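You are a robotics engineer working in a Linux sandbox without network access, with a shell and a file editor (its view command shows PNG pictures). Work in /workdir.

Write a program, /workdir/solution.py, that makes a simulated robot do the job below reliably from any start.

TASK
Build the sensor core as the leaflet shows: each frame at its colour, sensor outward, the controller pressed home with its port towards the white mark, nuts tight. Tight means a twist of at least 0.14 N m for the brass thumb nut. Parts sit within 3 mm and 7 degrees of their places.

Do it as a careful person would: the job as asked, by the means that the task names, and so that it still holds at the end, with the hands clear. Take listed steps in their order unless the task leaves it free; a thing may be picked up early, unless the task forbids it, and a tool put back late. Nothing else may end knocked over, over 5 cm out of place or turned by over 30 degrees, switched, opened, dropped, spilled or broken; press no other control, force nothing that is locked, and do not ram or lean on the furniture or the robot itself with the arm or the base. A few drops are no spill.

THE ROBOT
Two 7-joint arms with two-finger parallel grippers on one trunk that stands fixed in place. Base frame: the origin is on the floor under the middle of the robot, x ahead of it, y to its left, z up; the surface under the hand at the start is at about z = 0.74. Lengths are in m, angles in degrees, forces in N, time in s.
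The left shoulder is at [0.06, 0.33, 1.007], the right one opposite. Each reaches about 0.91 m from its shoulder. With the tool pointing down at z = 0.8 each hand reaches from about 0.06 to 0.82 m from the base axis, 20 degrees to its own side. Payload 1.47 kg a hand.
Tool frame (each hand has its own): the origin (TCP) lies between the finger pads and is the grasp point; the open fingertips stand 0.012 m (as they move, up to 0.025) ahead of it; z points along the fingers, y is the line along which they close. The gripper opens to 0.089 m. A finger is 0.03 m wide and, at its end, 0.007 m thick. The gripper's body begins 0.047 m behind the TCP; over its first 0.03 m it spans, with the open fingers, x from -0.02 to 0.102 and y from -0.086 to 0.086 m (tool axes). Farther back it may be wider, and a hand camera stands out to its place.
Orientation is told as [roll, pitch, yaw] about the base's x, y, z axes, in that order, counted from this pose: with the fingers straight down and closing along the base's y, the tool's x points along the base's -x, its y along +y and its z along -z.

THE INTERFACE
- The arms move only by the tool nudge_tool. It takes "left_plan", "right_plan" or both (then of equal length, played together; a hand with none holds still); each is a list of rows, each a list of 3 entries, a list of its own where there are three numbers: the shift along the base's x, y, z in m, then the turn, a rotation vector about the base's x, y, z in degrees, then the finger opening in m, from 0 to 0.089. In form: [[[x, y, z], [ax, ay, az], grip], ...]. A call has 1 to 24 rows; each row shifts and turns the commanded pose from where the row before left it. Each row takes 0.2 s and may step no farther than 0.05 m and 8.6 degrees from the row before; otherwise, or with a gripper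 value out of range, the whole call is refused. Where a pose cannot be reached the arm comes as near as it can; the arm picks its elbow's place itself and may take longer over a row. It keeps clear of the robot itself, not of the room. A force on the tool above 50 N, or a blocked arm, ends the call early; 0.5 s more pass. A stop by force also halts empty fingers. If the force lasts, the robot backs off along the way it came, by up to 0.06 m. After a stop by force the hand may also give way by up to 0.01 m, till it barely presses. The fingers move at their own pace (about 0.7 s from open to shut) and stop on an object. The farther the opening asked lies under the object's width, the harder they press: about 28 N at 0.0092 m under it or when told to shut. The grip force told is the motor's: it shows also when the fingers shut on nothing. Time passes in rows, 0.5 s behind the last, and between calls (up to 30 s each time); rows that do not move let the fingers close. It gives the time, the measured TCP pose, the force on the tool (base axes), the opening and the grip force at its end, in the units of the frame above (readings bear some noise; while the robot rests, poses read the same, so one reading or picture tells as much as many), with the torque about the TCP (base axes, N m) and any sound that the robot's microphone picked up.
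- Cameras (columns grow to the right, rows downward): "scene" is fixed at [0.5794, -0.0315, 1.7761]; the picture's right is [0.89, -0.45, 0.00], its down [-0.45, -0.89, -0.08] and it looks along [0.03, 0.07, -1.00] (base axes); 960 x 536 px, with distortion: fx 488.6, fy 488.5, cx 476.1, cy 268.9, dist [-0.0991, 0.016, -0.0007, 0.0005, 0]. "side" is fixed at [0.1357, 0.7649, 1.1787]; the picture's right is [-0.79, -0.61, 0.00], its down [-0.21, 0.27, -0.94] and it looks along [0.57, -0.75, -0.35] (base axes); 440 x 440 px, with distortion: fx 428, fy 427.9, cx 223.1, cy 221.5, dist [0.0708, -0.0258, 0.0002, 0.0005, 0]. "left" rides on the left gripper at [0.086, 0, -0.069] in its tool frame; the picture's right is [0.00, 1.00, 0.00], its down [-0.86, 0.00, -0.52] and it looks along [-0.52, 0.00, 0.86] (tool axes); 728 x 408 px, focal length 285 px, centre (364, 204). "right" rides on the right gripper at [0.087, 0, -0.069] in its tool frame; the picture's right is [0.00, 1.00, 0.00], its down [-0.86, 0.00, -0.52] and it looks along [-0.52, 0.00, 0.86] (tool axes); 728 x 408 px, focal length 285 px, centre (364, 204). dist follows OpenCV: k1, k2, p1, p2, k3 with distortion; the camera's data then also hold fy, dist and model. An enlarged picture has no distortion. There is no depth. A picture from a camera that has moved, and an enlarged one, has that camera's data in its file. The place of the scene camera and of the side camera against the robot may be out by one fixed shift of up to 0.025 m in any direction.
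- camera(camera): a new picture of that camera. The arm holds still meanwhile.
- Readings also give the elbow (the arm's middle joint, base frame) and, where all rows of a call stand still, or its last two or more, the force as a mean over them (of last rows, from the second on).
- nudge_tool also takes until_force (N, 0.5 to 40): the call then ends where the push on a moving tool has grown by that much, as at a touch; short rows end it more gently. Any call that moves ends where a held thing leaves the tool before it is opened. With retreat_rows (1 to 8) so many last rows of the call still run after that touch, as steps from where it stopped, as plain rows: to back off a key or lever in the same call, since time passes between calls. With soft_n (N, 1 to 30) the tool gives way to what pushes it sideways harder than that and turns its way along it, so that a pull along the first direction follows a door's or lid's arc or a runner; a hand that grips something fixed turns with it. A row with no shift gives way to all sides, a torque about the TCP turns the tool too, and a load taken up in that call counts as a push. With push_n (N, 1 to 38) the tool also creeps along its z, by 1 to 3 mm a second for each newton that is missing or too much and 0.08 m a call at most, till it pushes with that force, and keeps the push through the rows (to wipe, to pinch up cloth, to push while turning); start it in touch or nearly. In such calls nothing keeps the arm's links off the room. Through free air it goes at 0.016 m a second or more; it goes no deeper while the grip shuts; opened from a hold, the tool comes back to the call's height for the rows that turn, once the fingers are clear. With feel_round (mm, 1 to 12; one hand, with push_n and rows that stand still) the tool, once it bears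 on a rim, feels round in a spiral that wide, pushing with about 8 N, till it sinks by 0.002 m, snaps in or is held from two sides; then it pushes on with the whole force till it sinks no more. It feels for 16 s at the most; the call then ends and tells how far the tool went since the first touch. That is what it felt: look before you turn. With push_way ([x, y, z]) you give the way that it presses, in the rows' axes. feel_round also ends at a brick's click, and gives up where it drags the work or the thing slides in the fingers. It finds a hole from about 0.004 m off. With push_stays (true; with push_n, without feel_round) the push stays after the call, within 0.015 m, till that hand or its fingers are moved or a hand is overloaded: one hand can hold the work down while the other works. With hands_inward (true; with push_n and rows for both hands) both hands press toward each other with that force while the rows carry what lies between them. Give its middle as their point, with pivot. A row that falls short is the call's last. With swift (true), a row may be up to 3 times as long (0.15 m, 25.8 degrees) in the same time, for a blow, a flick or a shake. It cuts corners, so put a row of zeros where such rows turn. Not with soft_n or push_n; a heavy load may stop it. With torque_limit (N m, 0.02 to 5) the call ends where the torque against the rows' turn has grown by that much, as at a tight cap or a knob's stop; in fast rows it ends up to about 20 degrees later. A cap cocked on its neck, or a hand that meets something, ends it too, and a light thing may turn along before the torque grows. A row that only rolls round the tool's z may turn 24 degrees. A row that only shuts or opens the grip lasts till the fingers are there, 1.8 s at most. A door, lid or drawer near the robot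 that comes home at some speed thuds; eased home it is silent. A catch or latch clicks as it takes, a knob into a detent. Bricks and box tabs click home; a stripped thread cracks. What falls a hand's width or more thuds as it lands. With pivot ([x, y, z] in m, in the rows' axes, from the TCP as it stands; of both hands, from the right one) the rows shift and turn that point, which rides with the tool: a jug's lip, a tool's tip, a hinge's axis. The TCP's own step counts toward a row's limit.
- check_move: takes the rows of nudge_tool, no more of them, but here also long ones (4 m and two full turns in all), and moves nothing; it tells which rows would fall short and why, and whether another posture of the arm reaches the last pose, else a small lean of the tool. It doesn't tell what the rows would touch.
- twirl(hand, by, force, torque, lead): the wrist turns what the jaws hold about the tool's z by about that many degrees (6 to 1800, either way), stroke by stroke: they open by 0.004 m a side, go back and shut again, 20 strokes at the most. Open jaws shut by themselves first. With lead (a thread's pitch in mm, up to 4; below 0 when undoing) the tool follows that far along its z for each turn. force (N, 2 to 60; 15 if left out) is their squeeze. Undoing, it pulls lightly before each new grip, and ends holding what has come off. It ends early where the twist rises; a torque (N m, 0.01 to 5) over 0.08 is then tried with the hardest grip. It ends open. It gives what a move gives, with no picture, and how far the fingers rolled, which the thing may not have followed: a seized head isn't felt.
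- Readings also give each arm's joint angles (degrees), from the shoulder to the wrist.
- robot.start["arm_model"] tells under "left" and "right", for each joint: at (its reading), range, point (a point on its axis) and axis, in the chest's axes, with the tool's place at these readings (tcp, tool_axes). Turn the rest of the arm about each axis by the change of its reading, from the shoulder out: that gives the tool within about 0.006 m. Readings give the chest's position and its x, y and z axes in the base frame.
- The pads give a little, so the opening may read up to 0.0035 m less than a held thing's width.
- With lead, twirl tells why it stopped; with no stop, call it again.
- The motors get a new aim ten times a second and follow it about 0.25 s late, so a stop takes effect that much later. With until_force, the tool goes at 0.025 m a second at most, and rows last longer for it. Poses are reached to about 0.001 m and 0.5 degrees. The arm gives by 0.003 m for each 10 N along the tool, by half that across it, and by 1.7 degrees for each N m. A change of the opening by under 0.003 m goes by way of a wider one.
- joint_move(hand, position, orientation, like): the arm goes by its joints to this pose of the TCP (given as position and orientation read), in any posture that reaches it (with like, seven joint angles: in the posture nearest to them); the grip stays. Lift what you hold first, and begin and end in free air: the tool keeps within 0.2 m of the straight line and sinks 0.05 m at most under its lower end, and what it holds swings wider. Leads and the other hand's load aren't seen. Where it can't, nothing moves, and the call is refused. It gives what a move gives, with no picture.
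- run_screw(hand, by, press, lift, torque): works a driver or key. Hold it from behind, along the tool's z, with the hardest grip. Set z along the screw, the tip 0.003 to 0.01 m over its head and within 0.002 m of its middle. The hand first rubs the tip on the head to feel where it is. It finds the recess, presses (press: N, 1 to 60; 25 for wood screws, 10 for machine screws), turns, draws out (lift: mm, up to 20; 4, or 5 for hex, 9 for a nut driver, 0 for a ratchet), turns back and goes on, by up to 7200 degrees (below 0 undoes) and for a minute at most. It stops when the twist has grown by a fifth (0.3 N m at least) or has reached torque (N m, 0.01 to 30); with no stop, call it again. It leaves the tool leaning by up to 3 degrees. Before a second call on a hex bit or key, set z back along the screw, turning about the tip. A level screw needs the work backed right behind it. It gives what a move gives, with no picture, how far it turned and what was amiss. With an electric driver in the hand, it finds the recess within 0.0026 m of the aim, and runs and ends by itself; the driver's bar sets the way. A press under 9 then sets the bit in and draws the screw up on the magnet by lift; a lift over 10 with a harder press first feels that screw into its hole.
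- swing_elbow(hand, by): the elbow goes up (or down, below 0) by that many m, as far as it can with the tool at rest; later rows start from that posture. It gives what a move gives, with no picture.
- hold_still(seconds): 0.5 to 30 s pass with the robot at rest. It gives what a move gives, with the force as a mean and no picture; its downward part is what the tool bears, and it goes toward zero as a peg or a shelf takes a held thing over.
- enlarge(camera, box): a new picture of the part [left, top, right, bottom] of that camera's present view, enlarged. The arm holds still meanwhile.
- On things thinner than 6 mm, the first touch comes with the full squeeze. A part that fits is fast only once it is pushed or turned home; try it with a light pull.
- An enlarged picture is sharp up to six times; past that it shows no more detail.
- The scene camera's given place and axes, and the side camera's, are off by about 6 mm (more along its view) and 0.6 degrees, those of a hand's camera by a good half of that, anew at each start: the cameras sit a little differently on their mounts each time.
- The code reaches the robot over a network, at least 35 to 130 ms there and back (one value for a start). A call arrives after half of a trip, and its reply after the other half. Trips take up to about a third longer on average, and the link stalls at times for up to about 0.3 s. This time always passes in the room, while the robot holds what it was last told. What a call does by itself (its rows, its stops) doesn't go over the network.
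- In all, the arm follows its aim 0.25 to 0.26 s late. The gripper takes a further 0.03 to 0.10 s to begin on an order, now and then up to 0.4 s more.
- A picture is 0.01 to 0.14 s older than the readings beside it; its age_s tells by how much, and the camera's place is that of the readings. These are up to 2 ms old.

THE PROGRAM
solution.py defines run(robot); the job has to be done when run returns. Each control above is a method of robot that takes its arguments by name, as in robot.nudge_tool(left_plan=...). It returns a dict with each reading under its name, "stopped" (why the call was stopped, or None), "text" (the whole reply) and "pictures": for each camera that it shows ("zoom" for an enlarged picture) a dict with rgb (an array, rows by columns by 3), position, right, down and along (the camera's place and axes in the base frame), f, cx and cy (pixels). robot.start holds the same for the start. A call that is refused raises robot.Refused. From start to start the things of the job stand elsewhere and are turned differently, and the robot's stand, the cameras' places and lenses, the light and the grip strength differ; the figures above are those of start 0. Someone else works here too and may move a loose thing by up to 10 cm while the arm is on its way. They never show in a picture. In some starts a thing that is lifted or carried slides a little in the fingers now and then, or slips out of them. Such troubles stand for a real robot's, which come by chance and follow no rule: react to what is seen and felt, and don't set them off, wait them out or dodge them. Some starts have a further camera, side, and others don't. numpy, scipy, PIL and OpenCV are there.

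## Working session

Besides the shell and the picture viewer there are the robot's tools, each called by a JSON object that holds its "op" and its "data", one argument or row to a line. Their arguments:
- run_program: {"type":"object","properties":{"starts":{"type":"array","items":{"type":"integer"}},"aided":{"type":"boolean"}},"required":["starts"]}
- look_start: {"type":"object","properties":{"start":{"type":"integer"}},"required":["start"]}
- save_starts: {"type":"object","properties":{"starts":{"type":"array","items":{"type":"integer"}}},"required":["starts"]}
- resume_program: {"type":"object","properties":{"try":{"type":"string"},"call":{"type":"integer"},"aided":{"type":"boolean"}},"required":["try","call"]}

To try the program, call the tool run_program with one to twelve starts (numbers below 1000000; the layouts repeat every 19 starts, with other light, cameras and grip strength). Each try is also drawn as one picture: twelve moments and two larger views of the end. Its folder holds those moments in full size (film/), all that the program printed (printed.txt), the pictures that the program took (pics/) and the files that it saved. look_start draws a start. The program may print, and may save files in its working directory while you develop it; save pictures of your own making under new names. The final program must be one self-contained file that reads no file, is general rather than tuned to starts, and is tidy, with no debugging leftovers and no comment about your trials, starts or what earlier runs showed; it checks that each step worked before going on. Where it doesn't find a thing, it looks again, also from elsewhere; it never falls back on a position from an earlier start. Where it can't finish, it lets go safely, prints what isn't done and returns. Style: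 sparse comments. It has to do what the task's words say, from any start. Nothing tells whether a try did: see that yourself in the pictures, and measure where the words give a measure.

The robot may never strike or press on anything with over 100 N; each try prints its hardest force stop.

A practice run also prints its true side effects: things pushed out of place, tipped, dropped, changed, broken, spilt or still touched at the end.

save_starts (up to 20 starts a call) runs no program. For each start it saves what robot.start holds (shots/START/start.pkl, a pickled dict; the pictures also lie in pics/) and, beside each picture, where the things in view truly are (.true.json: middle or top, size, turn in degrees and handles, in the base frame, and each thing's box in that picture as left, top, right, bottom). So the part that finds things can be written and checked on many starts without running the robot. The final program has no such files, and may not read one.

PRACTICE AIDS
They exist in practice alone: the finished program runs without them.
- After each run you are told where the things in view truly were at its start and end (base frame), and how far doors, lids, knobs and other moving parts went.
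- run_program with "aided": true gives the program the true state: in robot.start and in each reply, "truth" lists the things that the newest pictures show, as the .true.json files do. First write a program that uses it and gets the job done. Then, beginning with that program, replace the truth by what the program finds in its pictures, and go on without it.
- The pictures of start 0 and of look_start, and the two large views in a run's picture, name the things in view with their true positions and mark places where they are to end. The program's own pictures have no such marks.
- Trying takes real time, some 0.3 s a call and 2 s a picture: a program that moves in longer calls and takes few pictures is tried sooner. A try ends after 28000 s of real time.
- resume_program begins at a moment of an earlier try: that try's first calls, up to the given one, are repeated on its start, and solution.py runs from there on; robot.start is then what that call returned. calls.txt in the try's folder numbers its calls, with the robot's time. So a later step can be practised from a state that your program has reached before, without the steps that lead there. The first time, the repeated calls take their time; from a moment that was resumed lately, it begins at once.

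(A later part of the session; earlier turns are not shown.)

```bash
cd /workdir && cat src/e_kinds.py
```

```text
# ---------------------------------------------------------------- the kinds of things

@dataclass(frozen=True)
class Pinch:
    """A place to grip, in mm: the fingers close along `across` with their tips `depth` past the centre.

    With no depth, the place is so thin that only the corners of slanting fingers get a hold on it.
    """
    centre: tuple
    across: tuple
    width: float
    depth: float
    cost: float = 0
    slope: float = 0.6

    @property
    def opening(self):
        return (self.width + (14 if self.depth else 9)) * MM

    def held(self, y, z, share=1.0, aside=0.0):
        """The thing's pose in the tool frame, from the tool's y and z in the thing's frame."""
        x = np.cross(y, z)
        lead = z * self.depth * share + x * aside if self.depth else -0.8 * z - 15 * x * np.sign(x[2] * z[2])
        return inv(pose(np.c_[x, y, z], (self.centre + lead) * MM - z * fingertip(self.width * MM)))


@dataclass(eq=False)
class Kind:
    """A rest is a pose in which the thing can lie on the table.

    It is the same after `period` degrees about its z, and after the half turn `swap` if it has one.
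    """
    name: str
    shape: Shape
    period: float
    rests: list
    pinches: tuple = ()
    swap: tuple = None

    def spun(self, T, turn):
        return turned(T, T[:3, :3] @ turn, apply(T, self.shape.middle * (0, 0, self.period != 360)))

    @property
    def stable(self):
        return [rest for rest in self.rests if np.abs(rest[2, :3]).max() > 0.98]

    def tipping(self, T, rest):
        """How far the thing may be off a rest, towards that pose, and still drop into it; a flat one, nearly on end."""
        up = rest[2, :3]
        aside = unit(T[2, :3] - up * (up @ T[2, :3]) + 1e-6 * rest[0, :3])
        angle = np.degrees(np.arctan2(*np.ptp(self.shape.corners @ np.c_[aside, up], axis=0)))
        return angle * (0.55 + 0.4 * ramp(angle, 66, 76))

    def tipped(self, T, rest):
        """By how many degrees a pose is off a rest."""
        if self.period == 1:
            return abs(between(T[2, :3], EZ) - between(rest[2, :3], EZ))
        return between(T[2, :3], rest[2, :3])

    def headings(self, rest, step):
        period = self.period if abs(rest[2, 2]) > 0.99 else 360
        return np.linspace(0, period, int(period / step) + 1, endpoint=False)


@dataclass(eq=False)
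class Thing:
    kind: Kind
    T: np.ndarray
    score: float = 0.0
    measured: bool = False
    seated: bool = False
    edges: float = 0.0
    fallen: bool = False

    @property
    def body(self):
        return self.kind.shape, self.T

    @property
    def middle(self):
        return apply(self.T, self.kind.shape.middle)

    @property
    def corners(self):
        return apply(self.T, self.kind.shape.corners)


def resting(shape, turn=(0, 0, 0), height=0.0):
    R = rot(turn)
    middle = R @ shape.middle
    return pose(R, (-middle[0], -middle[1], height * MM - (shape.corners @ R[2]).min()))


def kind(name, shape, period, rests, *pinches, swap=None):
    return Kind(name, shape, period, [resting(shape, *rest) for rest in rests], pinches, swap)


def all_round(height, width, depth, step, cost=0):
    return [Pinch((0, 0, height), tuple(towards(a)), width, depth, cost) for a in range(0, 180, step)]


X, Y, Z = (1, 0, 0), (0, 1, 0), (0, 0, 1)
UPRIGHT, RAISED, TOPPLED, FLIPPED = ((0, 0, 0), 0), ((0, 0, 0), 8), ((90, 0, 0), 0), ((180, 0, 0), 0)
ON_SIDE, ON_END = [TOPPLED, ((-90, 0, 0), 0)], [((0, 90, 0), 0), ((0, -90, 0), 0)]
FALLEN = [((tilt, 0, 0), height) for tilt in range(0, 76, 15) for height in (0, 22)]
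BASE = kind("base", base_shape(), 360, [UPRIGHT], Pinch((-38.5, 0, 33), X, 6.8, 9), Pinch((38.5, 0, 33), X, 6.8, 9))
BATTERY = kind("battery", battery_shape(), 360, [UPRIGHT, FLIPPED, *ON_SIDE, *ON_END],
               Pinch((0, 0, 10.5), Y, 27.4, 5), Pinch((0, 0, 10.5), X, 62.4, 5, 20), Pinch((0, 0, 8), Z, 16.3, 6, 40))
MOTOR = kind("motor", motor_shape(), 180, [UPRIGHT, FLIPPED, ON_SIDE[0], ON_END[0]],
             *all_round(13, 34.8, 6, 90), Pinch((0, 0, 13.5), Z, 27, 6, 60))
DECK = kind("deck", deck_shape(), 360, [((0, 0, 0), 10), UPRIGHT, FLIPPED],
            Pinch((0, 0, 7), Y, 29, 3.5), Pinch((0, 0, 0.8), Y, 44, 3, 8),
            Pinch((0, 12.75, 7), X, 40, 2.5, 15), Pinch((0, -12.75, 7), X, 40, 2.5, 15))
CONTROLLER = kind("controller", controller_shape(), 360, [UPRIGHT, FLIPPED, ((80, 0, 0), 0), ((-80, 0, 0), 0)],
                  Pinch((0, 0, 8.8), Y, 29.1, 4), Pinch((0.2, 0, 9.5), X, 52.2, 4.5, 20))
POSTS = kind("post", post_shape(), 90, [RAISED, UPRIGHT, TOPPLED], *all_round(70, 17.8, 10, 90),
             *all_round(56, 17.8, 10, 90, 30), *all_round(42, 17.8, 10, 90, 60), swap=(180, 0, 0))
TOP_BAR = Pinch((0, 37.3, 0), Z, 2, 10, slope=0.72)
BARS = [*(Pinch(tuple(37.35 * way), tuple(way), 8.3, 0, slope=0.5) for way in (EX, -EX, -EY)),
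        *(Pinch((x, y, 0), Z, 2, 8, 60, 0.72) for x, y in ((37.3, 0), (31, -31), (-31, -31)))]
FRAMES = {colour: kind(f"{colour} frame", frame_shape(colour), 360, [((90, 0, 0), 4.3), *FALLEN, FLIPPED],
                       TOP_BAR, *BARS, swap=(0, 0, 180)) for colour in SIDES}
TOP = kind("top frame", top_shape(), 90, [UPRIGHT, *(((tilt, 0, 0), 0) for tilt in (25, 50, 70))],
           *all_round(19, 22, 9, 45), *(Pinch((*(47.1 * way[:2]), 1.5), tuple(way), 8.8, 4, 80) for way in (EX, EY, -EX, -EY)))
NUT = kind("nut", nut_shape(), 1, [UPRIGHT, RAISED, FLIPPED, ((180, 0, 0), 8), ((48, 0, 0), 0), ((132, 0, 0), 0), TOPPLED],
           *all_round(8, 22, 4, 15))
COLLAR = collar_shape()
STAND = kind("stand", stand_shape(), 360, [UPRIGHT])
RACK = kind("rack", rack_shape(), 180, [UPRIGHT])

LEVEL, FREE, LOOSE = (5, 5, 0.01, 0.002, 0.002, 5), (4, 4, 4, 5, 5, 5), (8, 8, 8, 15, 15, 15)
WIDE = 5, 4, 2.5, 1.6, 1, 0.6


def judged(kind, T, views, hiders=(), play=LEVEL, reaches=(1.6, 1.0, 0.6)):
    """The thing as fitted from that pose, scored by its edges and its colours."""
    edges, T = fit(kind.shape, T, views, play, hiders=hiders, reaches=reaches)
    return Thing(kind, T, np.sqrt(edges * max(0.0, tint(kind.shape, T, views, hiders))), edges=edges)


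def merit(thing):
    return thing.score * thing.edges


def sure(thing):
    return thing.edges > 0.58 and thing.score > (0.3 if thing.edges > 0.68 else 0.45)


def levelled(thing):
    """The pose without the small tilt that a fit leaves on a thing that rests."""
    for rest in thing.kind.stable:
        up = thing.T[:3, :3] @ rest[2, :3]
        if between(up, EZ) < np.degrees(0.0009 / thing.kind.shape.radius):
            return turned(thing.T, np.degrees(np.cross(up, EZ)), thing.middle)
    return thing.T


def refined(kind, T, views, span, turns, hiders=(), play=LEVEL, step=0.0015):
    """The best fit near a pose, within a span and over the given turns about the vertical."""
    middle = apply(T, kind.shape.middle)
    poses = [turned(T, EZ * angle, middle) for angle in turns]
    found = sweep(kind.shape, poses, views, grid(span, step), step, hiders, keep=min(3, len(poses)))
    return max((judged(kind, T, views, hiders, play) for _, T in found), key=lambda thing: thing.score)


def search(kind, view, centre, span, rests=None, keep=3, hiders=()):
    """Things of a kind in a picture, the likeliest first."""
    fine, found = np.degrees(0.0025 / kind.shape.radius), []
    seeds = [(score, T, rest) for rest in (kind.rests[:1] if rests is None else rests)
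             for score, T in spots(kind.shape, rest, kind.headings(rest, max(6, 1.5 * fine)), view, centre, span, keep)]
    seeds.sort(key=lambda seed: -seed[0])
    for score, T, rest in seeds[:keep + 8]:
        if score > 0.4 * seeds[0][0]:
            turns = kind.headings(rest, fine)
            if kind.shape.radius > 0.085 or kind.swap and len(turns) > 100:
                turns = np.arange(-6, 7) * fine
            found.append(refined(kind, T, [view], 0.009, turns, hiders))
    return sorted(found, key=lambda thing: -thing.score)


def hunted(thing, views, hiders):
    """A poor fit made better, if that can be done by turns and shifts about all axes from coarse to fine."""
    shape, poses = thing.kind.shape, [thing.T]
    turns, shifts = (np.array(list(product(range(-n, n + 1), repeat=3))) for n in (1, 3))
    for step in np.array([3, 3, 3, 2, 2, 1.2]) * shape.radius / 50:
        poses = [turned(T, turn * np.degrees(2.5 * step / shape.radius), apply(T, shape.middle))
                 for T in poses for turn in turns]
        poses = [T for _, T in sweep(shape, poses, views, shifts * step, step, hiders, 3)]
    return max([thing, *(judged(thing.kind, T, views, hiders, LOOSE, WIDE[2:]) for T in poses)],
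               key=lambda option: option.edges * (option.score + 0.2))


def sunk(thing, hiders):
    """How deep a thing would be in the table or in other things."""
    skin = apply(thing.T, thing.kind.shape.skin)
    return -min([skin[:, 2].min() - TABLE, *(shape.gap(apply(inv(T), skin)) for shape, T in hiders)])


def tumbled(thing, views, hiders):
    """A poor fit made better by trying the thing's bare outline at all angles, and then its half turns."""
    kind, shape, step = thing.kind, thing.kind.shape.plain, thing.kind.shape.radius / 9
    ray = unit(thing.middle - views[0].eye)
    middle = thing.middle + ray * max(0, TABLE + 0.035 - thing.middle[2]) / ray[2]
    poses = [pose(rz(azimuth) @ rot(EY * tilt) @ rz(spin), middle) @ pose(p=-shape.middle) for tilt in range(0, 91, 15)
             for azimuth in np.linspace(0, 360, int(24 * np.sin(np.radians(tilt))) + 1, endpoint=False)
             for spin in range(0, min(kind.period, 180), 20 if kind.period == 360 else 45)]
    shifts = np.vstack([grid(4 * step, step) + ray * depth for depth in np.arange(-0.035, 0.035, step)])
    found = [Thing(replace(kind, shape=shape), T, score * tint(shape, T, views, hiders))
             for score, T in sweep(shape, poses, views, shifts, step, keep=40)]
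    found = sorted((guess for guess in found if sunk(guess, hiders) < 2 * step), key=lambda guess: -guess.score)
    fits = [judged(kind, hunted(guess, views, hiders).T, views, hiders, FREE) for guess in found[:3]]
    best = max([thing, *fits], key=lambda option: merit(option) - (sunk(option, hiders) > 0.007))
    turns = [Thing(kind, turned(best.T, axis * 180, best.middle)) for axis in best.T[:3, :3].T if not kind.swap]
    return max((hunted(option, views, hiders) for option in (best, *turns)), key=merit)


def resolved(guess, views, hiders):
    """The thing as several pictures show it, from a guess out of the first; also how well that bears out."""
    kind, ray = guess.kind, unit(guess.middle - views[0].eye)
    level = refined(kind, guess.T, views, 0.006, [0], hiders)
    free = judged(kind, level.T, views, hiders, FREE)
    if free.edges < 0.5:
        poses = [shifted(guess.T, ray * depth) for depth in np.arange(-0.05, 0.03, 0.004)]
        for _, T in sweep(kind.shape, poses, views, grid(0.004, 0.002), 0.002, hiders, 2):
            free = max(free, judged(kind, T, views, hiders, LOOSE, WIDE), key=merit)
    return merit(level) + merit(free), free


def oriented(thing, views, hiders):
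    """The thing the way round that the pictures show, where it looks much the same another way round."""
    kind = thing.kind
    if kind is NUT and abs(thing.T[2, 2]) > 0.5:
        over = turned(thing.T, thing.T[:3, 0] * 180, apply(thing.T, EZ * 7.75 * MM))
        flipped, upright = sorted((thing, judged(kind, over, views, hiders, FREE)), key=lambda nut: nut.T[2, 2])
        return flipped if agreement(COLLAR, flipped.T, views, hiders) > 0.3 else upright
    if kind.period < 360:
        return thing
    if kind not in FRAMES.values():
        return max(thing, refined(kind, kind.spun(thing.T, EZ * 180), views, 0.003, [0], hiders, FREE), key=merit)
    turns = (0, 90) if abs(thing.T[2, 2]) > 0.3 else (0,)
    poses = [faced(kind, kind.spun(thing.T, EZ * turn), views, hiders, 0) for turn in turns]
    return max((judged(kind, T, views, hiders, FREE) for T in poses), key=lambda option: option.edges)


def faced(kind, T, views, hiders, doubt):
    """A frame's pose with the sensor on the side where the pictures show it, if they leave no doubt."""
    views = [view for view in views if abs(unit(view.eye - T[:3, 3]) @ T[:3, 2]) > 0.22]
    other = kind.spun(T, EY * 180)
    return other if tint(kind.shape, other, views, hiders) > tint(kind.shape, T, views, hiders) + doubt else T


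@dataclass(frozen=True, eq=False)
class Step:
    """A part's seat in the core, how far above it the fit begins (mm), and the tool's greatest lean there."""
    kind: Kind
    seat: np.ndarray
    entry: float
    lean: float

    def seats(self):
        return [self.seat @ at(yaw=a) for a in range(0, 360, max(15, int(self.kind.period)))]


RODS = quarters([ROD, ROD])
FOOT = np.array([(x, y, 0.006) for x, y in product(np.linspace(-0.07, 0.07, 15), repeat=2)])
STEPS = [
    Step(BATTERY, at(0, -19, FLOOR), 4.1, 20),
    Step(MOTOR, at(0, 19.5, FLOOR - 0.3), 4.4, 20),
    Step(DECK, at(0, 0, SUPPORT), 5.7, 16),
    Step(CONTROLLER, at(0, 0, SUPPORT + 3.9), 6.2, 8),
    *(Step(POSTS, at(x, y, FLOOR), ROD_TIP - FLOOR, 25) for x, y in RODS),
    *(Step(FRAMES[colour], at(yaw=SIDES[colour] + 90) @ at(0, -ROD, FLOOR + 42.2) @ pose(rot(EX * 90)), 71.8, 50)
      for colour in ("blue", "green", "red", "yellow")),
    Step(TOP, at(0, 0, FLOOR + POST), ROD_TIP - FLOOR - POST, 20),
    *(Step(NUT, at(x, y, FLOOR + POST + 3), ROD_TIP - FLOOR - POST - 3, 1) for x, y in RODS),
]
```

```bash
cd /workdir && cat src/f_bench.py
```

```text
# ---------------------------------------------------------------- finding things

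AREA = (0.58, 0.02), (0.33, 0.55)
WANTED = {BASE: 1, RACK: 1, STAND: 1, TOP: 1, DECK: 1, BATTERY: 1, MOTOR: 1, CONTROLLER: 1, NUT: 4}


def ball(middle, radius):
    return middle + np.vstack([np.eye(3), -np.eye(3)]) * radius


def around(points, margin):
    return np.vstack([points + shift for shift in ball(0, margin)])


def traces(before, after, size):
    """Up to three places where the table has gained a thing of about that size, the plainest first."""
    x, y = np.meshgrid(*(np.arange(middle - span, middle + span, MM) for middle, span in zip(*AREA)))
    points = np.dstack([x, y, np.full_like(x, TABLE + 0.01)])
    old, new = (sample(view.tones, view.project(points)) for view in (before, after))
    change, present = (np.linalg.norm(np.dstack(slopes(image, 1.3)), axis=-1) for image in (new - old, new))
    gain = cv2.GaussianBlur(ramp(np.minimum(change, present), 0.015, 0.05), (0, 0), 0.5 * size / MM)
    for _ in range(3):
        place = points[np.unravel_index(gain.argmax(), gain.shape)]
        note("trace", place * 1e3, float(gain.max()))  #dbg
        if gain.max() > 0.03:
            yield place
        gain[np.linalg.norm(points - place, axis=-1) < 1.5 * size + 0.01] = 0


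class Bench:
    """What lies where, and how the arms get about among it."""

    def __init__(self, robot):
        readings = dict(robot.start)
        self.robot, self.arms = robot, [Arm(robot, readings, name) for name in ("left", "right")]
        self.things, self.phantoms, self.scene_shift = [], [], np.zeros(3)
        self.core, self.before, self.doubts = None, None, 0

    def other(self, arm):
        return self.arms[arm is self.arms[0]]

    def nearest(self, point):
        return min(self.arms, key=lambda arm: norm(arm.shoulder - point))

    def loose(self, kind):
        return [thing for thing in self.things if thing.kind is kind and not thing.seated]

    def near(self, point, reach, *but):
        return [thing.body for thing in self.things
                if thing not in but and norm(thing.middle - point) < reach + thing.kind.shape.radius]

    def clearance(self, points, *but):
        """How near the points come to any thing, up to 30 mm."""
        least = 0.03
        for thing in self.things:
            close = points[np.linalg.norm(points - thing.middle, axis=1) < thing.kind.shape.radius + least]
            if thing not in but and len(close):
                least = min(least, thing.kind.shape.gap(apply(inv(thing.T), close)))
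        return least

    def ceiling(self, *but):
        """The height at which one passes over everything that is not in a hand."""
        but = (*but, *(arm.load for arm in self.arms))
        return max([TABLE + ROD_TIP * MM, *(t.corners[:, 2].max() for t in self.things if t not in but)]) + 0.022

    def above_all(self, arm, T):
        """The pose raised till the hand and its load pass over everything."""
        points = apply(T, arm.hand[0].corners)
        if arm.load:
            points = np.vstack([points, apply(T @ arm.held, arm.load.kind.shape.corners)])
        return lifted(T, max(0, self.ceiling() - points[:, 2].min()))

    def rise(self, arm):
        top = self.above_all(arm, arm.aim)
        if top[2, 3] - arm.aim[2, 3] > 0.003:
            arm.move(top, step=0.02 if arm.load else 0.035)
            self.check_hold(arm)

    def cross(self, arm, goal, splits=3):
        """Goes by the joints, in halves where the hand would sag or the elbow would near the wall."""
        now, angles = arm.read("joint angles"), arm.posture(goal)
        if angles is None:
            return arm.move(goal)
        path = np.linspace(now, angles, 11)
        sags = [self.above_all(arm, T)[2, 3] - T[2, 3] for T in (arm.linkage.forward(a)[0] for a in path)]
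        rooms = [arm.elbow_room(a) for a in path]
        if splits and (max(sags) > sags[0] + 0.007 or min(rooms) < min(rooms[0], rooms[-1], 0.003) - 0.001):
            line = [arm.aim, *arm.line(arm.aim, goal, 0.005)]
            half = self.above_all(arm, line[len(line) // 2])
            return self.cross(arm, half, splits - 1) or self.cross(arm, goal, splits - 1)
        return arm.swing(goal, angles)

    def travel(self, arm, goal):
        """Up, across and carefully down."""
        self.rise(arm)
        over = self.above_all(arm, goal)
        stopped = self.cross(arm, over)
        if not stopped and over[2, 3] - goal[2, 3] > 0.003:
            stopped = arm.move(goal, step=0.01, until_force=8)
        shift, turn = arm.miss(goal, np.zeros(3))
        if stopped or norm(shift) > 0.012 or norm(turn) > 3:
            note("short", shift * 1e3, turn, arm.read("joint angles"), arm.wrist(goal), arm.stretch(goal), stopped)  #dbg
            arm.aim = arm.T
            self.check_hold(arm)
            raise Trouble(f"the {arm.name} hand did not get there")

    def check_hold(self, arm):
        """Keeps track of the held thing; one that has gone is looked for under the last stretch of its way."""
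        thing = arm.load
        if thing and arm.holds:
            thing.T = arm.T @ arm.held
        elif thing:
            thing.T = shifted(thing.T, (arm.T @ arm.held - thing.T)[:3, 3] / 2)
            thing.measured, thing.fallen, thing.score, arm.load = False, True, 1.0, None
            if not self.on_core(thing):
                thing.T = lifted(thing.T, TABLE - thing.corners[:, 2].min())
            raise Trouble(f"the {thing.kind.name} slipped out of the fingers")

    def on_core(self, thing):
        return self.core is not None and np.abs(apply(inv(self.core.T), thing.middle)[:2]).max() < 0.06

    def off_core(self, thing):
        """Whether a thing seen on the table has room there beside the base."""
        inner = thing.middle + 0.6 * (apply(thing.T, thing.kind.shape.skin) - thing.middle)
        return self.core is None or not self.on_core(thing) and BASE.shape.gap(apply(inv(self.core.T), inner)) > -0.002

    def park(self, arm):
        if not arm.parked:
            self.travel(arm, arm.home)

    def stances(self, arm, point, wrists, distance, slant, **style):
        """The poses, with these windings of the wrist, from which the arm can look at the point."""
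        for more, wrist in product((0, 12, 24), wrists):
            T = stance(point, heading(arm.shoulder - point) + arm.side * wrist, distance, slant + more, **style)
            if arm.reaches(T) and arm.reaches(self.above_all(arm, T)):
                yield self.above_all(arm, T)

    def look(self, arm, point, wrists, distance, slant, zoom=None, **style):
        T = next(self.stances(arm, point, wrists, distance, slant, **style), None)
        if T is None:
            T = next(self.stances(arm, point, range(35, 320, 15), distance + 0.08, slant + 6), None)
        if T is None:
            raise Trouble(f"the {arm.name} hand cannot look there")
        self.park(self.other(arm))
        self.travel(arm, T)
        return arm.view(zoom)

    def overview(self):
        for arm in self.arms:
            self.park(arm)
        picture = self.robot.start["pictures"]["scene"]
        whole = View(picture, shifted(camera_pose(picture), self.scene_shift))
        tiles = []
        for (x0, x1), (y0, y1) in product(((0.24, 0.62), (0.53, 0.91)), ((-0.56, -0.12), (-0.2, 0.24), (0.16, 0.6))):
            box = zoom_box(whole.project(np.c_[rect(x0, x1, y0, y1), [TABLE] * 4]), whole.size)
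            tiles.append(self.robot.enlarge(camera="scene", box=box)["pictures"]["zoom"])
        keep("overview", tiles=tiles)  #dbg
        return stitched(tiles, whole.camera)

    def remember(self):
        """Keeps a view of the table by which to tell where a thing has fallen."""
        self.before = self.overview()

    def lookouts(self):
        """Views of the whole table: from above, and then from either hand."""
        yield self.overview(), *AREA
        for wrists, x, y in product(((50, 70), (300, 280)), (0.44, 0.68), (-0.12, -0.34, 0.12, 0.36)):
            point = np.array([x, y, TABLE])
            yield self.look(self.nearest(point), point, wrists, 0.36, 22, ball(point, 0.17)), point[:2], 0.17

    def is_new(self, thing, *but):
        """Whether a sighting is within reach, and neither a thing that is known already nor a part of one."""
        if norm((thing.middle - self.nearest(thing.middle).shoulder)[:2]) > 0.82 and thing.kind.pinches:
            return False
        for other in self.things + self.phantoms:
            if other in but:
                continue
            if other.kind is thing.kind and norm(other.middle - thing.middle) < 0.016:
                return False
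            shape = other.kind.shape
            inside = np.abs(apply(inv(other.T), thing.middle) - shape.middle) < shape.corners.max(0) - shape.middle
            if other in self.things and not other.measured and other.kind is not STAND and inside[:2].all():
                return False
        return True

    def notice(self, kind, view, centre, span, rests=None):
        missing = WANTED.get(kind, 4 if kind is POSTS else 1) - sum(thing.kind is kind for thing in self.things)
        keep = 2 * missing + (8 if kind.shape.radius < 0.085 else 2)
        for thing in search(kind, view, centre, span, rests, keep) if missing else ():
            if missing and thing.score > 0.4 and self.is_new(thing) and self.off_core(thing):
                note("noticed", thing)  #dbg
                self.things.append(thing)
                missing -= 1

    def review(self, view, point, *but):
        """Corrects the places of the things near a point that were only seen from afar."""
        for thing in self.things:
            if not thing.measured and thing not in but and norm(thing.middle - point) < 0.13 + thing.kind.shape.radius:
                better = refined(thing.kind, thing.T, [view], 0.015, (-2, 0, 2), self.near(thing.middle, 0.06, thing))
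                if better.score > 0.5:
                    thing.T, thing.measured = better.T, True

    def aspects(self, arm, thing):
        """Windings of the wrist for two looks at a thing, and their slant; a frame is never seen edge-on."""
        if thing.kind not in FRAMES.values() or abs(thing.T[2, 2]) > 0.7:
            more = 80 * (self.doubts % 3)
            return np.add((55, 40, 75), more), np.add((140, 120, 300, 312), more) % 360, 24
        first = 30 + (arm.side * (heading(thing.T[:3, 2]) + 45 - heading(arm.shoulder - thing.middle)) - 30) % 90
        return (first, first + 12, first - 12), (first + 90, first + 75, (first + 270) % 360, first + 180), 44

    def guesses(self, thing, view):
        """Where a picture shows that the thing may be: where it was, under that, or somewhere near."""
        kind, point = thing.kind, thing.middle
        hiders = self.near(point, 0.2, thing)
        turns = [a + b for a in (0, 180)[:1 + (kind.period == 360)] for b in (-4, 0, 4)]
        falls = np.arange(0, thing.corners[:, 2].min() - TABLE, 0.02) if self.on_core(thing) else []
        known = [refined(kind, lifted(thing.T, -fall), [view], 0.02, turns, hiders) for fall in (0, *falls[1:])]
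        found = search(kind, view, point, 0.02, kind.rests, 1, hiders) if kind is NUT else []
        if max(guess.score for guess in known + found) < (0.75 if thing.fallen else 0.55):
            found += search(kind, view, point, 0.13, kind.rests, 3, hiders)
        return known + [guess for guess in found if self.off_core(guess)]

    def landings(self, thing, view):
        """How a picture shows that a fallen thing may lie at its place, on the table or on what stands there."""
        kind, point = thing.kind, thing.middle
        top = max([TABLE, *(apply(T, shape.corners)[:, 2].max() for shape, T in self.near(point, 0, thing))])
        rests = [lifted(rest, height) for rest in kind.rests for height in np.arange(0, top - TABLE + 0.01, 0.025)]
        return search(kind, view, point, 0.02 + kind.shape.radius / 2, rests, 2, self.near(point, 0.2, thing))

    def examine(self, thing, wide, guesses):
        """The best of some guesses at one spot, by a second look from another side."""
        middle = guesses[0].middle
        arm = self.nearest(middle)
        _, wrists, slant = self.aspects(arm, guesses[0])
        close = self.look(arm, middle, wrists, 0.26, slant, around(guesses[0].corners, 0.035 if thing.fallen else 0.02))
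        views, hiders = [wide, close], self.near(middle, 0.1, thing)
        _, best = max((resolved(guess, views, hiders) for guess in guesses[:8]), key=FIRST)
        best = hunted(best, views, hiders) if best.edges < 0.5 else best
        if thing.fallen and not sure(best) and best.score > 0.3 and best.kind.shape.radius < 0.05:
            note("tumbling", best, round(best.edges, 2))  #dbg
            best = tumbled(best, views, hiders)
        best = oriented(best, views, hiders)
        note("located", best, round(best.edges, 2), "from", guesses[:3], "was", thing)  #dbg
        snap("close", views, [best])  #dbg
        return best

    def sightings(self, thing, guessing, expected):
        """What close looks show of a thing; a poor match counts only just where the thing is expected."""
        arm, point, found = self.nearest(thing.middle), thing.middle, []
        wrists, _, slant = self.aspects(arm, thing)
        wide = self.look(arm, point, wrists, 0.3, slant, ball(point, thing.kind.shape.radius + 0.11))
        self.review(wide, point, thing)
        guesses = sorted((guess for guess in guessing(thing, wide) if guess.score > 0.25 and self.is_new(guess, thing)),
                         key=lambda guess: -guess.score)
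        snap("wide", [wide], guesses[:1], [thing])  #dbg
        for _ in range(3):
            if guesses and not any(map(sure, found)):
                here = [guess for guess in guesses if norm(guess.middle - guesses[0].middle) < 0.03]
                guesses = [guess for guess in guesses if guess not in here]
                found.append(self.examine(thing, wide, here))
        return [seen for seen in found
                if sure(seen) or expected and merit(seen) > 0.2 and norm((seen.middle - point)[:2]) < 0.03]

    def locate(self, thing):
        """Measures a thing from two sides, also if it has moved or fallen; tells whether it is there."""
        found, T = [], thing.T
        for place in traces(self.before, self.overview(), thing.kind.shape.radius) if thing.fallen else ():
            thing.T = pose(p=place)
            found += self.sightings(thing, self.landings, True)
            if any(map(sure, found)):
                break
        else:
            thing.T = T
            found += self.sightings(thing, self.guesses, thing.measured)
        if found:
            best = max(found, key=merit)
            thing.T, thing.score, thing.measured = levelled(best), max(best.score, 0.6), True
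            thing.fallen = thing.fallen and not sure(best)
        self.doubts = 0 if any(map(sure, found)) else self.doubts + 1
        return bool(found)

    def find(self, kind):
        """A loose thing of that kind, measured from close by; one that is on the core comes first."""
        lookouts = self.lookouts()
        while True:
            for thing in sorted(self.loose(kind), key=lambda t: (not self.on_core(t), -t.score)):
                if self.locate(thing):
                    return thing
                self.things.remove(thing)
                self.phantoms.append(thing)
            lookout = next(lookouts, None)
            if lookout is None:
                phantoms, self.phantoms = self.phantoms, []
                raise (Trouble if phantoms else Lost)(f"the {kind.name} is nowhere to be seen")
            self.notice(kind, *lookout, kind.rests)

    def move_core(self, T):
        back, aloof = inv(self.core.T), (self.core, *(arm.load for arm in self.arms))
        for thing in self.things:
            if thing not in aloof and (thing.seated or thing.measured and self.on_core(thing)):
                thing.T = T @ back @ thing.T
        self.core.T = pose(rz(heading(T[:3, 0])), (*T[:2, 3], TABLE))

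    def assembly(self):
        """The core as it stands, as one kind of thing; the frames have too much play to go by."""
        shape, back = Shape(), inv(self.core.T)
        shape.marks = BASE.shape.marks
        for thing in self.things:
            if thing.seated:
                edges = len(shape.rows)
                shape.include(thing.kind.shape, back @ thing.T)
                if thing.kind not in (BASE, POSTS, TOP):
                    del shape.rows[edges:]
        return Kind("base", shape, 360, [np.eye(4)])

    def find_core(self, arm):
        """Looks for the core where it stood, and all over the table if it is gone."""
        kind, middle = self.assembly(), self.core.middle - EZ * 0.025
        wide = self.look(arm, middle, (55, 40), 0.36, 22, ball(middle, 0.2))
        guesses = [refined(kind, self.core.T, [wide], 0.035, (-3, 0, 3), step=0.002)]
        lookouts = chain([(wide, middle[:2], 0.14)], self.lookouts())
        while max(guess.score for guess in guesses) < 0.5:
            lookout = next(lookouts, None)
            if lookout is None:
                raise Lost("the base is nowhere to be seen")
            guesses += search(kind, *lookout)
        self.move_core(max(guesses, key=lambda guess: guess.score).T)
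        self.core.measured, self.core.fallen = True, False
        note("core found", self.core, [g.score for g in guesses])  #dbg

    def calibrate(self, arm):
        """Finds how the hand's camera really sits, and where the base really is."""
        self.find_core(arm)
        middle, views = self.core.middle - EZ * 0.025, []
        for wrist, distance, slant, off_axis, aside in ((45, 0.27, 14, 24, 22), (95, 0.36, 38, 22, -18),
                                                        (160, 0.27, 12, 12, 0), (230, 0.3, 20, 26, 20),
                                                        (280, 0.28, 30, 12, -22), (310, 0.38, 36, 24, 0)):
            wrists = [wrist + (a if wrist > 180 else -a) for a in (0, 20, 40, 60, 80)] + [50, 305]
            views.append(self.look(arm, middle, wrists, distance, slant, around(self.core.corners, 0.008),
                                   off_axis=off_axis, aside=aside))
        change, T = calibrate(BASE.shape, self.core.T, views)
        scores = [agreement(BASE.shape, T, [view]) for view in views]
        note("calibrated", arm.name, change, T, np.round(scores, 2))  #dbg
        snap("calib", views, [Thing(BASE, T)])  #dbg
        if min(scores) < 0.45:
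            raise Trouble(f"the {arm.name} camera does not agree with itself")
        arm.mount = arm.mount @ change
        self.move_core(T)

    def survey(self):
        """Finds the base and all that is in plain sight."""
        for view, centre, span in self.lookouts():
            for kind in WANTED:
                self.notice(kind, view, centre, span)
            if all(self.loose(kind) for kind in (BASE, STAND, RACK)):
                break
        else:
            raise Lost("the base, the posts or the frames are nowhere to be seen")
        (self.core,), (stand,), (rack,) = (self.loose(kind) for kind in (BASE, STAND, RACK))
        self.core.seated = self.core.measured = True
        self.things += [Thing(POSTS, stand.T @ at(24, y, 8), 0.6) for y in (72, 24, -24, -72)]
        slots = [rack.T @ at(0, y, 45.8) @ pose(rot(EX * 90)) for y in SLOTS]
        self.things += [Thing(kind, T, 0.6) for kind, T in zip(FRAMES.values(), slots)]
        snap("survey", [view], self.things)  #dbg

    def align_scene(self, seen):
        """Corrects what the fixed camera showed by the base's true place, and learns how far the table goes."""
        shift = (self.core.T - seen)[:3, 3] * (1, 1, 0)
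        if norm(shift) < 0.035:
            self.scene_shift = shift
            for thing in self.things:
                if thing is not self.core:
                    thing.T = shifted(thing.T, shift)
        right = self.arms[1]
        right.wall = min(right.wall, *(thing.middle[1] - 0.15 for thing in self.things if thing.score >= 0.6))

    def sort_frames(self):
        """Tells which frame stands in which slot of the rack."""
        frames = [thing for thing in self.things if thing.kind in FRAMES.values()]
        (rack,) = self.loose(RACK)
        middle = np.mean([frame.middle for frame in frames], 0)
        views = [self.look(self.nearest(middle), middle, wrists, 0.34, 36, ball(middle, 0.12))
                 for wrists in ((45, 60), (110, 90, 300))]
        found = refined(RACK, rack.T, views, 0.02, (-2, 0, 2), [frame.body for frame in frames])
        if found.score < 0.4:
            found = max([found, *search(RACK, views[0], middle[:2], 0.13)], key=lambda thing: thing.score)
        note("rack", found)  #dbg
        back = inv(rack.T)
        for thing in (rack, *frames):
            thing.T, thing.measured = found.T @ back @ thing.T, True
        options = []
        for frame in frames:
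            hiders = self.near(middle, 0.1, frame)
            (_, T), = sweep(frame.kind.shape, [frame.T], views, grid(0.006, 0.001), 0.001, hiders, 1)
            frame.T = fit(frame.kind.shape, T, views, FREE, hiders=hiders)[1]
            ways = [(kind, faced(kind, frame.T, views, hiders, 0)) for kind in FRAMES.values()]
            options.append([Thing(kind, T, tint(kind.shape, T, views, hiders)) for kind, T in ways])
        orders = ([row[k] for row, k in zip(options, order)] for order in permutations(range(4)))
        for frame, seen in zip(frames, max(orders, key=lambda order: sum(seen.score for seen in order))):
            frame.kind, frame.T = seen.kind, seen.T
        note("frames", frames, [np.round([t.score for t in row], 2) for row in options])  #dbg
        snap("frames", views, [*frames, rack])  #dbg
```

```bash
cd /workdir && cat src/g_hands.py
```

```text
# ---------------------------------------------------------------- handling things

RELEASE = 8 * MM
LEANS = (0, *(sign * lean for lean in (5, 10, 15, 21, 28, 36, 45, 60) for sign in (1, -1)))
STILL, TIPS = np.zeros(3), EZ * fingertip(0)


@dataclass(eq=False)
class Grasp:
    """`held` is the thing's pose in the tool frame."""
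    arm: Arm
    pinch: Pinch
    held: np.ndarray
    cost: float = 0


def hold_of(arm):
    return Grasp(arm, arm.pinch, arm.held)


def hand_points(T, opening):
    points = apply(T, hand_shape(round(min(opening, OPEN) / MM)).skin)
    return points[points[:, 2] < TABLE + 0.16]


def lowest(T, pinch):
    """The height over the table of the hand's lowest corner."""
    return apply(T, hand_shape(round(pinch.width)).corners)[:, 2].min() - TABLE


def strain(arm, T):
    return 40 * max(0, arm.stretch(T) - 0.4)


class Handler(Bench):
    """Picks things up and puts them down."""

    def __init__(self, robot):
        super().__init__(robot)
        self.tried, self.missed = [], []

    def grasps(self, thing):
        """The ways in which a hand can reach round the thing as it lies, the plainest first."""
        up, height, ways = thing.T[2, :3], self.ceiling(thing) - thing.corners[:, 2].min(), []
        for pinch in thing.kind.pinches:
            slope = abs(up @ pinch.across)
            shares = (1, 0.55, 0, -0.35) if thing.kind is POSTS else (1, 0.55, 0)
            asides = (0, 5, -5, 10, -10, 14, -14) + (22, -22, 30, -30) * (pinch is TOP_BAR)
            places = list(product(shares, asides)) if pinch.depth else [(1, 0)]
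            if slope < pinch.slope and (pinch.depth or abs(up[2]) > 0.45):
                ways += [(abs(lean) + 40 * (1 - share) + 2 * abs(aside) + pinch.cost + 60 * max(0, slope - 0.15),
                          pinch, flip * np.array(pinch.across), lean, share, aside)
                         for flip, lean, (share, aside) in product((1, -1), LEANS, places)]
        for cost, pinch, y, lean, share, aside in sorted(ways, key=FIRST):
            z = rot(y * lean) @ unit(y * (y @ up) - up)
            held = pinch.held(y, z, share, aside)
            T = thing.T @ inv(held)
            if lowest(T, pinch) > (0.0015 if pinch.depth else -0.003) and (pinch.depth or 0.6 < abs(z[2]) < 0.95):
                yield from (Grasp(arm, pinch, held, cost) for arm in self.arms if arm.works(T, height))

    def room(self, thing, grasp):
        """The open hand's distance from the other things, or -1 if it would be on the thing itself."""
        points = hand_points(thing.T @ inv(grasp.held), grasp.pinch.opening)
        if thing.kind.shape.gap(apply(inv(thing.T), points)) < 0.001:
            return -1
        return self.clearance(points, thing)

    def target(self, grasp, thing, step):
        """The cost of the best of the part's like seats for a hand that holds it so, and that seat; or None."""
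        arm, pinch, held, shape = grasp.arm, grasp.pinch, grasp.held, thing.kind.shape
        home = self.core.T @ step.seat
        lean = lean_of(home @ inv(held))
        if lean > step.lean + 1 or not pinch.depth or lowest(home @ inv(held), pinch) < 0.0125:
            return None
        if thing.kind is NUT and norm(apply(held, shape.middle)[:2]) > 0.003:
            return None
        height = max(step.entry * MM + 0.016, self.ceiling(thing) - apply(home, shape.corners)[:, 2].min())
        poses = [(seat, self.core.T @ seat @ inv(held)) for seat in step.seats()]
        options = [(2 * lean + abs(arm.wrist(T) - 170) / 30 + strain(arm, T), seat, T)
                   for seat, T in poses if arm.works(T, height)]
        for cost, seat, T in sorted(options, key=FIRST):
            if self.clearance(hand_points(T, pinch.width * MM + RELEASE), thing) > 0.001 and arm.suits(T):
                return cost, seat
        return None

    def passing(self, grasp, thing, step):
        """How a frame held by its side goes over to the other hand: the cost, its pose and the new grasp; or None."""
        giver, taker, options = grasp.arm, self.other(grasp.arm), []
        for flip in (1, -1) if grasp.pinch in BARS else ():
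            taken = Grasp(taker, TOP_BAR, TOP_BAR.held(flip * EZ, -EY))
            a, b = grasp.held[2, :3], taken.held[2, :3]
            fingers = apply(grasp.held @ inv(taken.held), hand_shape(16).skin)
            if not 70 < between(a, b) < 125 or hand_shape(17).gap(fingers) < 0.004:
                continue
            onward = self.target(taken, thing, step)
            if onward is None:
                continue
            along, up = unit(a - b), -unit(a + b)
            for x, y, turn in product((0.45, 0.55), (0, 0.1, -0.1), range(-60, 61, 20)):
                T = pose(rz(turn - 90 * giver.side) @ [along, np.cross(up, along), up], (x, y, TABLE + 0.21))
                hands = [(way.arm, T @ inv(way.held)) for way in (grasp, taken)]
                ours, theirs = (apply(P, [-0.1 * EZ, LENS]) for _, P in hands)
                apart = np.linalg.norm(ours[:, None] - theirs, axis=-1).min()
                if apart > 0.16 and all(arm.reaches(P) and arm.reaches(backed(P, 0.1)) for arm, P in hands):
                    cost = sum(abs(arm.wrist(P) - 180) / 30 + strain(arm, P) for arm, P in hands)
                    options.append((onward[0] + cost + abs(turn) / 5 + 300 * max(0, 0.22 - apart), T, taken, hands))
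        return next((option[:3] for option in sorted(options, key=FIRST)
                     if all(arm.suits(P) and arm.suits(backed(P, 0.1)) for arm, P in option[3])), None)

    def laying(self, grasp, thing, step=None):
        """The best way to lay down a thing held so: the cost, and the tool's pose over the origin."""
        kind, held, options = thing.kind, grasp.held, []
        upright = np.degrees(np.arctan2(*(held[:3, :3] @ kind.rests[0][2, :3])[[0, 2]] * (1, -1)))
        for lean in (*np.outer([*range(-50, 71, 5), np.clip(upright, -45, 70)], EY), EX * 60, EX * -60):
            T = pose(rot(lean) @ DOWN)
            part = T @ held
            low = apply(part, kind.shape.corners)[:, 2].min()
            fall = max(0, low + 0.0015 - TABLE - lowest(T, grasp.pinch))
            T = shifted(T, (*-apply(part, kind.shape.middle)[:2], TABLE + fall - low))
            for rest in kind.stable:
                off = kind.tipped(part, rest)
                cost = norm(lean) / 2 + abs(lean[0]) + 2 * off + 8000 * fall + 3 * kind.tipped(rest, kind.rests[0])
                options.append((cost + 1000 * (fall > 0.004 or off > 80 or off > kind.tipping(part, rest) - 2), T))
        return min(options, key=FIRST)

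    def choose(self, thing, step, detours=True):
        """A grasp that takes the thing to its seat, or else to the other hand or to where it can be gripped anew."""
        kind, best = thing.kind, (np.inf, None, thing.T)
        poses = [thing.T, kind.spun(thing.T, kind.swap)] if kind.swap else [thing.T]
        ways = [(0, self.target), (60, self.passing), (100, self.laying)]
        for (detour, way), T in product(ways if detours else ways[:1], poses):
            thing.T = T
            for grasp in takewhile(lambda grasp: grasp.cost + detour < best[0], self.grasps(thing)):
                onward = way(grasp, thing, step)
                if onward is None:
                    continue
                hand = T @ inv(grasp.held)
                cost = grasp.cost + detour + onward[0] + strain(grasp.arm, hand)
                cost += 25 * sum(np.abs(grasp.held - held).max() < 0.1 for held in self.tried)
                cost += 30 * self.missed.count(grasp.pinch) ** 2
                if cost < best[0] and (room := self.room(thing, grasp)) > 0.0015 and grasp.arm.suits(hand):
                    best = min(best, (cost + 4000 * max(0, 0.008 - room), grasp, T), key=FIRST)
        _, grasp, thing.T = best
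        if grasp is None or self.missed.count(grasp.pinch) > 2:
            if self.missed and detours:
                self.drag(thing)
            self.missed.append(None)
            raise Trouble(f"the {kind.name} cannot be gripped where it lies")
        note("grasp", grasp.arm.name, round(best[0]), grasp.cost, grasp.pinch, thing.T @ inv(grasp.held))  #dbg
        return grasp

    def approach(self, thing, grasp):
        self.rise(grasp.arm)
        grasp.arm.fingers(grasp.pinch.opening)
        self.travel(grasp.arm, self.above_all(grasp.arm, backed(thing.T @ inv(grasp.held), 0.05)))

    def pick(self, thing, grasp):
        self.park(self.other(grasp.arm))
        self.approach(thing, grasp)
        view = grasp.arm.view(around(thing.corners, 0.008))
        score, T = fit(thing.kind.shape, thing.T, [view], (1, 1, 0.01, 0.01, 0.01, 0.5),
                       hiders=self.near(thing.middle, 0.1, thing))
        note("before pick", score, (T - thing.T)[:3, 3] * 1e3)  #dbg
        snap("pick", [view], [Thing(thing.kind, T)])  #dbg
        if score < (0.18 if grasp.pinch.width < 3 else 0.3):
            raise Trouble(f"the {thing.kind.name} is no longer where it was")
        thing.T = T
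        self.grip(thing, grasp)

    def grip(self, thing, grasp):
        """Brings the open fingers round the thing and closes them."""
        arm, pinch = grasp.arm, grasp.pinch
        self.tried.append(grasp.held)
        self.missed.append(pinch)
        goal, tips = thing.T @ inv(grasp.held), EZ * fingertip(pinch.width * MM)
        out = way_out(goal)
        over = min(0.03, (thing.corners @ out).max() + 0.006 - (apply(goal, arm.hand[0].corners) @ out).min())
        stopped = arm.move(backed(goal, over), step=0.01, until_force=8)
        if not stopped:
            arm.settle(backed(goal, over), tips, 0.001)
            stopped = arm.steer(*arm.miss(backed(goal, 0.001), tips), tips, int(over / 0.003) + 1, until_force=6)
        if stopped and arm.miss(goal, tips)[0] @ out < -0.002:
            raise Trouble(f"the fingers met something beside the {thing.kind.name}")
        arm.settle(goal, tips)
        for _ in range(0 if pinch.depth else 6):
            if arm.force @ out < 2.5:
                arm.steer(-MM * out, STILL, tips)
        note("at grasp", *arm.miss(goal, tips), arm.force)  #dbg
        arm.fingers(0)
        note("gripped", arm.gap * 1e3, arm.force)  #dbg
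        if not -0.0045 < arm.gap - pinch.width * MM < 0.003 or arm.gap < 0.0006:
            raise Trouble(f"the fingers did not close on the {thing.kind.name}")
        held = inv(arm.T) @ thing.T
        across, centre = held[:3, :3] @ pinch.across, apply(held, np.array(pinch.centre) * MM)
        held = turned(held, np.degrees(np.cross(across, EY * np.sign(across[1]))), centre)
        arm.load, arm.pinch, arm.held, self.missed = thing, pinch, shifted(held, -EY * centre[1]), []

    def lift(self, arm, height=0.025):
        """Lifts the held thing; a nut that its thread has caught must not take the core along."""
        for _ in range(6 if arm.load.kind is NUT and self.on_core(arm.load) else 0):
            arm.move(lifted(arm.aim, 0.002))
            if arm.force[2] < -3:
                raise Trouble("the nut is caught on its rod")
        stopped = arm.move(lifted(arm.aim, height), step=0.005, until_force=25)
        note("lifted", arm.gap * 1e3, arm.force)  #dbg
        self.check_hold(arm)
        if stopped:
            raise Trouble(f"the {arm.load.kind.name} does not come free")

    def release(self, arm):
        arm.load.T = arm.T @ arm.held
        arm.load = None
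        self.withdraw(arm, arm.pinch.width * MM + RELEASE)

    def withdraw(self, arm, opening):
        arm.fingers(opening)
        arm.move(backed(arm.aim, 0.03), step=0.008)
        self.rise(arm)

    def lower(self, arm, goal):
        """Brings a held thing from just over the table down on to it and lets go."""
        self.check_hold(arm)
        arm.settle(lifted(goal, 0.015), within=0.0015)
        if not arm.steer(-EZ * 0.018, STILL, STILL, 12, until_force=4):
            arm.steer(-EZ * 0.004, STILL, STILL, 3, until_force=4)
        note("laid", *arm.miss(goal, np.zeros(3)), arm.force)  #dbg
        self.release(arm)

    def set_down(self, arm):
        """Lays the held thing on a free spot that both hands reach."""
        self.park(self.other(arm))
        thing, options = arm.load, []
        _, laying = self.laying(hold_of(arm), thing)
        for x, y in product(np.arange(0.36, 0.68, 0.02), np.arange(-0.36, 0.37, 0.02)):
            spot = np.array([x, y, TABLE + 0.005])
            room = self.clearance(spot + grid(thing.kind.shape.radius + 0.02, 0.008), thing)
            if room > 0.004:
                far = max(norm(other.shoulder - spot) for other in self.arms)
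                options.append((0.5 * norm(spot - thing.middle) + 3 * max(0, far - 0.66) - 6 * room, x, y))
        for _, x, y in sorted(options)[:80]:
            azimuth = heading((x, y, 0) - arm.shoulder)
            for wrist in (90, 60, 120, 270, 240, 300, 180, 35):
                T = pose(rz(azimuth + arm.side * wrist), (x, y, 0)) @ laying
                if arm.works(T, 0.14) and self.clearance(hand_points(T, arm.pinch.opening), thing) > 0.012 and arm.suits(T):
                    self.travel(arm, lifted(T, 0.015))
                    return self.lower(arm, T)
        raise Trouble(f"there is no room to lay the {thing.kind.name} down")

    def pass_over(self, giver, T, grasp):
        """Holds the thing out in that pose for the other hand to take."""
        thing, taker = giver.load, grasp.arm
        self.park(taker)
        self.travel(giver, T @ inv(giver.held))
        self.check_hold(giver)
        self.travel(taker, backed(thing.T @ inv(grasp.held), 0.1))
        views = [arm.view(around(thing.corners, 0.02), self.other(arm).hand) for arm in (giver, taker)]
        self.check_hold(giver)
        seen = judged(thing.kind, thing.T, views[:1], (), LOOSE, WIDE)
        seen = judged(thing.kind, hunted(seen, views[:1], ()).T, views, (), FREE, (1, 0.6))
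        note("to pass", seen, seen.edges, "was", thing)  #dbg
        snap("pass", views, [seen])  #dbg
        if seen.edges < 0.4:
            raise Trouble(f"the {thing.kind.name} cannot be made out in the fingers")
        thing.T, giver.held = seen.T, inv(giver.T) @ seen.T
        taker.fingers(grasp.pinch.opening)
        self.grip(thing, grasp)
        giver.load = None
        giver.fingers(giver.pinch.opening)
        giver.move(backed(giver.aim, 0.1), step=0.015)
        self.park(giver)

    def regrip(self, arm, step):
        passing = self.passing(hold_of(arm), arm.load, step)
        return self.pass_over(arm, *passing[1:]) if passing else self.set_down(arm)

    def bear(self, arm, goal, opening, force):
        """Comes down on something with the fingertips till they push that hard, or less hard after a snap."""
        arm.heard = ""
        arm.fingers(opening)
        self.travel(arm, lifted(goal, 0.012))
        arm.settle(lifted(goal, 0.007), TIPS, 0.001)
        tare = arm.force
        for _ in range(14):
            shift, turn = arm.miss(goal, TIPS)
            push = arm.force - tare
            note("  bear", shift * -1e3, push)  #dbg
            if push[2] > (12 if "snap" in arm.heard else force):
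                return
            arm.steer(0.1 * MM * push * (1, 1, 0) - EZ * 0.003, turn, TIPS, 2)

    def let_up(self, arm):
        arm.steer(EZ * 0.03, STILL, TIPS, 4)
        self.rise(arm)
        arm.fingers(0.05)

    def drag(self, thing):
        """Draws a thing that cannot be gripped into the open, with shut fingertips pressed on top of it."""
        arm, skin, options = self.nearest(thing.middle), apply(thing.T, thing.kind.shape.skin), []
        tight = min(self.clearance(skin, thing), 0.002) - 0.0015
        for way in (0.05 * towards(angle) for angle in range(0, 360, 30)):
            rooms = [self.clearance(skin + way * share, thing) for share in (0.1, 0.3, 0.6, 1)]
            for point, yaw in product(skin[::len(skin) // 20] if min(rooms) > tight else (), range(0, 360, 30)):
                top = skin[np.linalg.norm((skin - point)[:, :2], axis=1) < 0.012, 2].max()
                T = tool((*point[:2], top + TIPS[2]), yaw)
                cost = 0.3 * norm((point - thing.middle)[:2]) - sum(rooms) + abs(arm.wrist(T) - 180) / 1e5
                options.append((cost, T, way))
        for _, T, way in sorted(options, key=FIRST):
            path = (hand_points(shifted(T, way * share), 0) for share in (0, 0.3, 0.6, 1))
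            if arm.works(T, 0.12) and arm.reaches(shifted(T, way)) and all(self.clearance(p, thing) > 0.002 for p in path):
                note("drag", thing, T, way)  #dbg
                self.park(self.other(arm))
                self.bear(arm, T, 0, 3)
                arm.move(shifted(arm.aim, way), step=0.005, until_force=12)
                thing.T, self.missed = shifted(thing.T, way), []
                return self.let_up(arm)

    def core_site(self):
        """Where the base should stand for the hands to build on it; None if it does well where it is."""
        core = self.core
        posts = np.array([post.middle for post in self.loose(POSTS)])
        frames = [(step.seat, list(takewhile(lambda grasp: grasp.cost < 16, self.grasps(frame))))
                  for step in STEPS if step.kind in FRAMES.values() for frame in self.loose(step.kind)]

        def distant(T):
            rods = apply(T, np.c_[RODS, [0] * 4] * MM)
            able = [a for a in self.arms if np.linalg.norm((rods - a.shoulder)[:, :2], axis=1).max() < 0.675]
            served = any(np.linalg.norm((posts - a.shoulder)[:, :2], axis=1).max() < 0.69 for a in able)
            return 0.12 * (2 - len(able)) + (not served)

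        def awkward(T):
            return sum(not any(g.arm.works(T @ at(yaw=turn) @ seat @ inv(g.held), 0.11) for g in grasps)
                       for seat, grasps in frames for turn in (-12, 0, 12)) / 3

        best, options = (distant(core.T) + awkward(core.T), None), []
        for x, y, turn in product(np.arange(0.38, 0.62, 0.01), np.arange(-0.2, 0.21, 0.01), range(-45, 46, 15)):
            T = pose(rz(turn) @ core.T[:3, :3], (x, y, TABLE))
            options.append((distant(T) + 0.3 * norm(T[:3, 3] - core.T[:3, 3]) + abs(turn) / 4000 + 0.02, T))
        for cost, T in sorted(options, key=FIRST):
            if cost >= best[0]:
                break
            room = self.clearance(apply(T, FOOT), core)
            cost += 3 * (0.03 - room)
            if room > 0.008 and cost < best[0]:
                best = min(best, (cost + awkward(T), T), key=FIRST)
        note("core to", best)  #dbg
        return best[1]

    def place_core(self, arm):
        """Brings the base to where the hands can build on it, close over the table if the way is free."""
        core = self.core
        if not core.measured:
            self.find_core(arm)
        site = self.core_site()
        if site is None:
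            return
        grasps = (grasp for hand in (arm, self.other(arm)) for grasp in self.grasps(core) if grasp.arm is hand
                  and hand.works(site @ inv(grasp.held), 0.13) and self.room(core, grasp) > 0.002)
        grasp = next(grasps, None)
        if grasp is None:
            raise Trouble("the base cannot be gripped where it stands")
        arm, core.measured = grasp.arm, False
        self.pick(core, grasp)
        self.lift(arm, 0.015)
        goal = site @ inv(arm.held)
        way = [np.vstack([hand_points(T, arm.gap), apply(lifted(T, -0.015) @ arm.held, FOOT)])
               for T in arm.line(arm.aim, lifted(goal, 0.015), 0.01)]
        if min(self.clearance(points, core) for points in way) < 0.004 or arm.move(lifted(goal, 0.015), step=0.015):
            self.check_hold(arm)
            self.travel(arm, lifted(goal, 0.015))
        self.lower(arm, goal)
```

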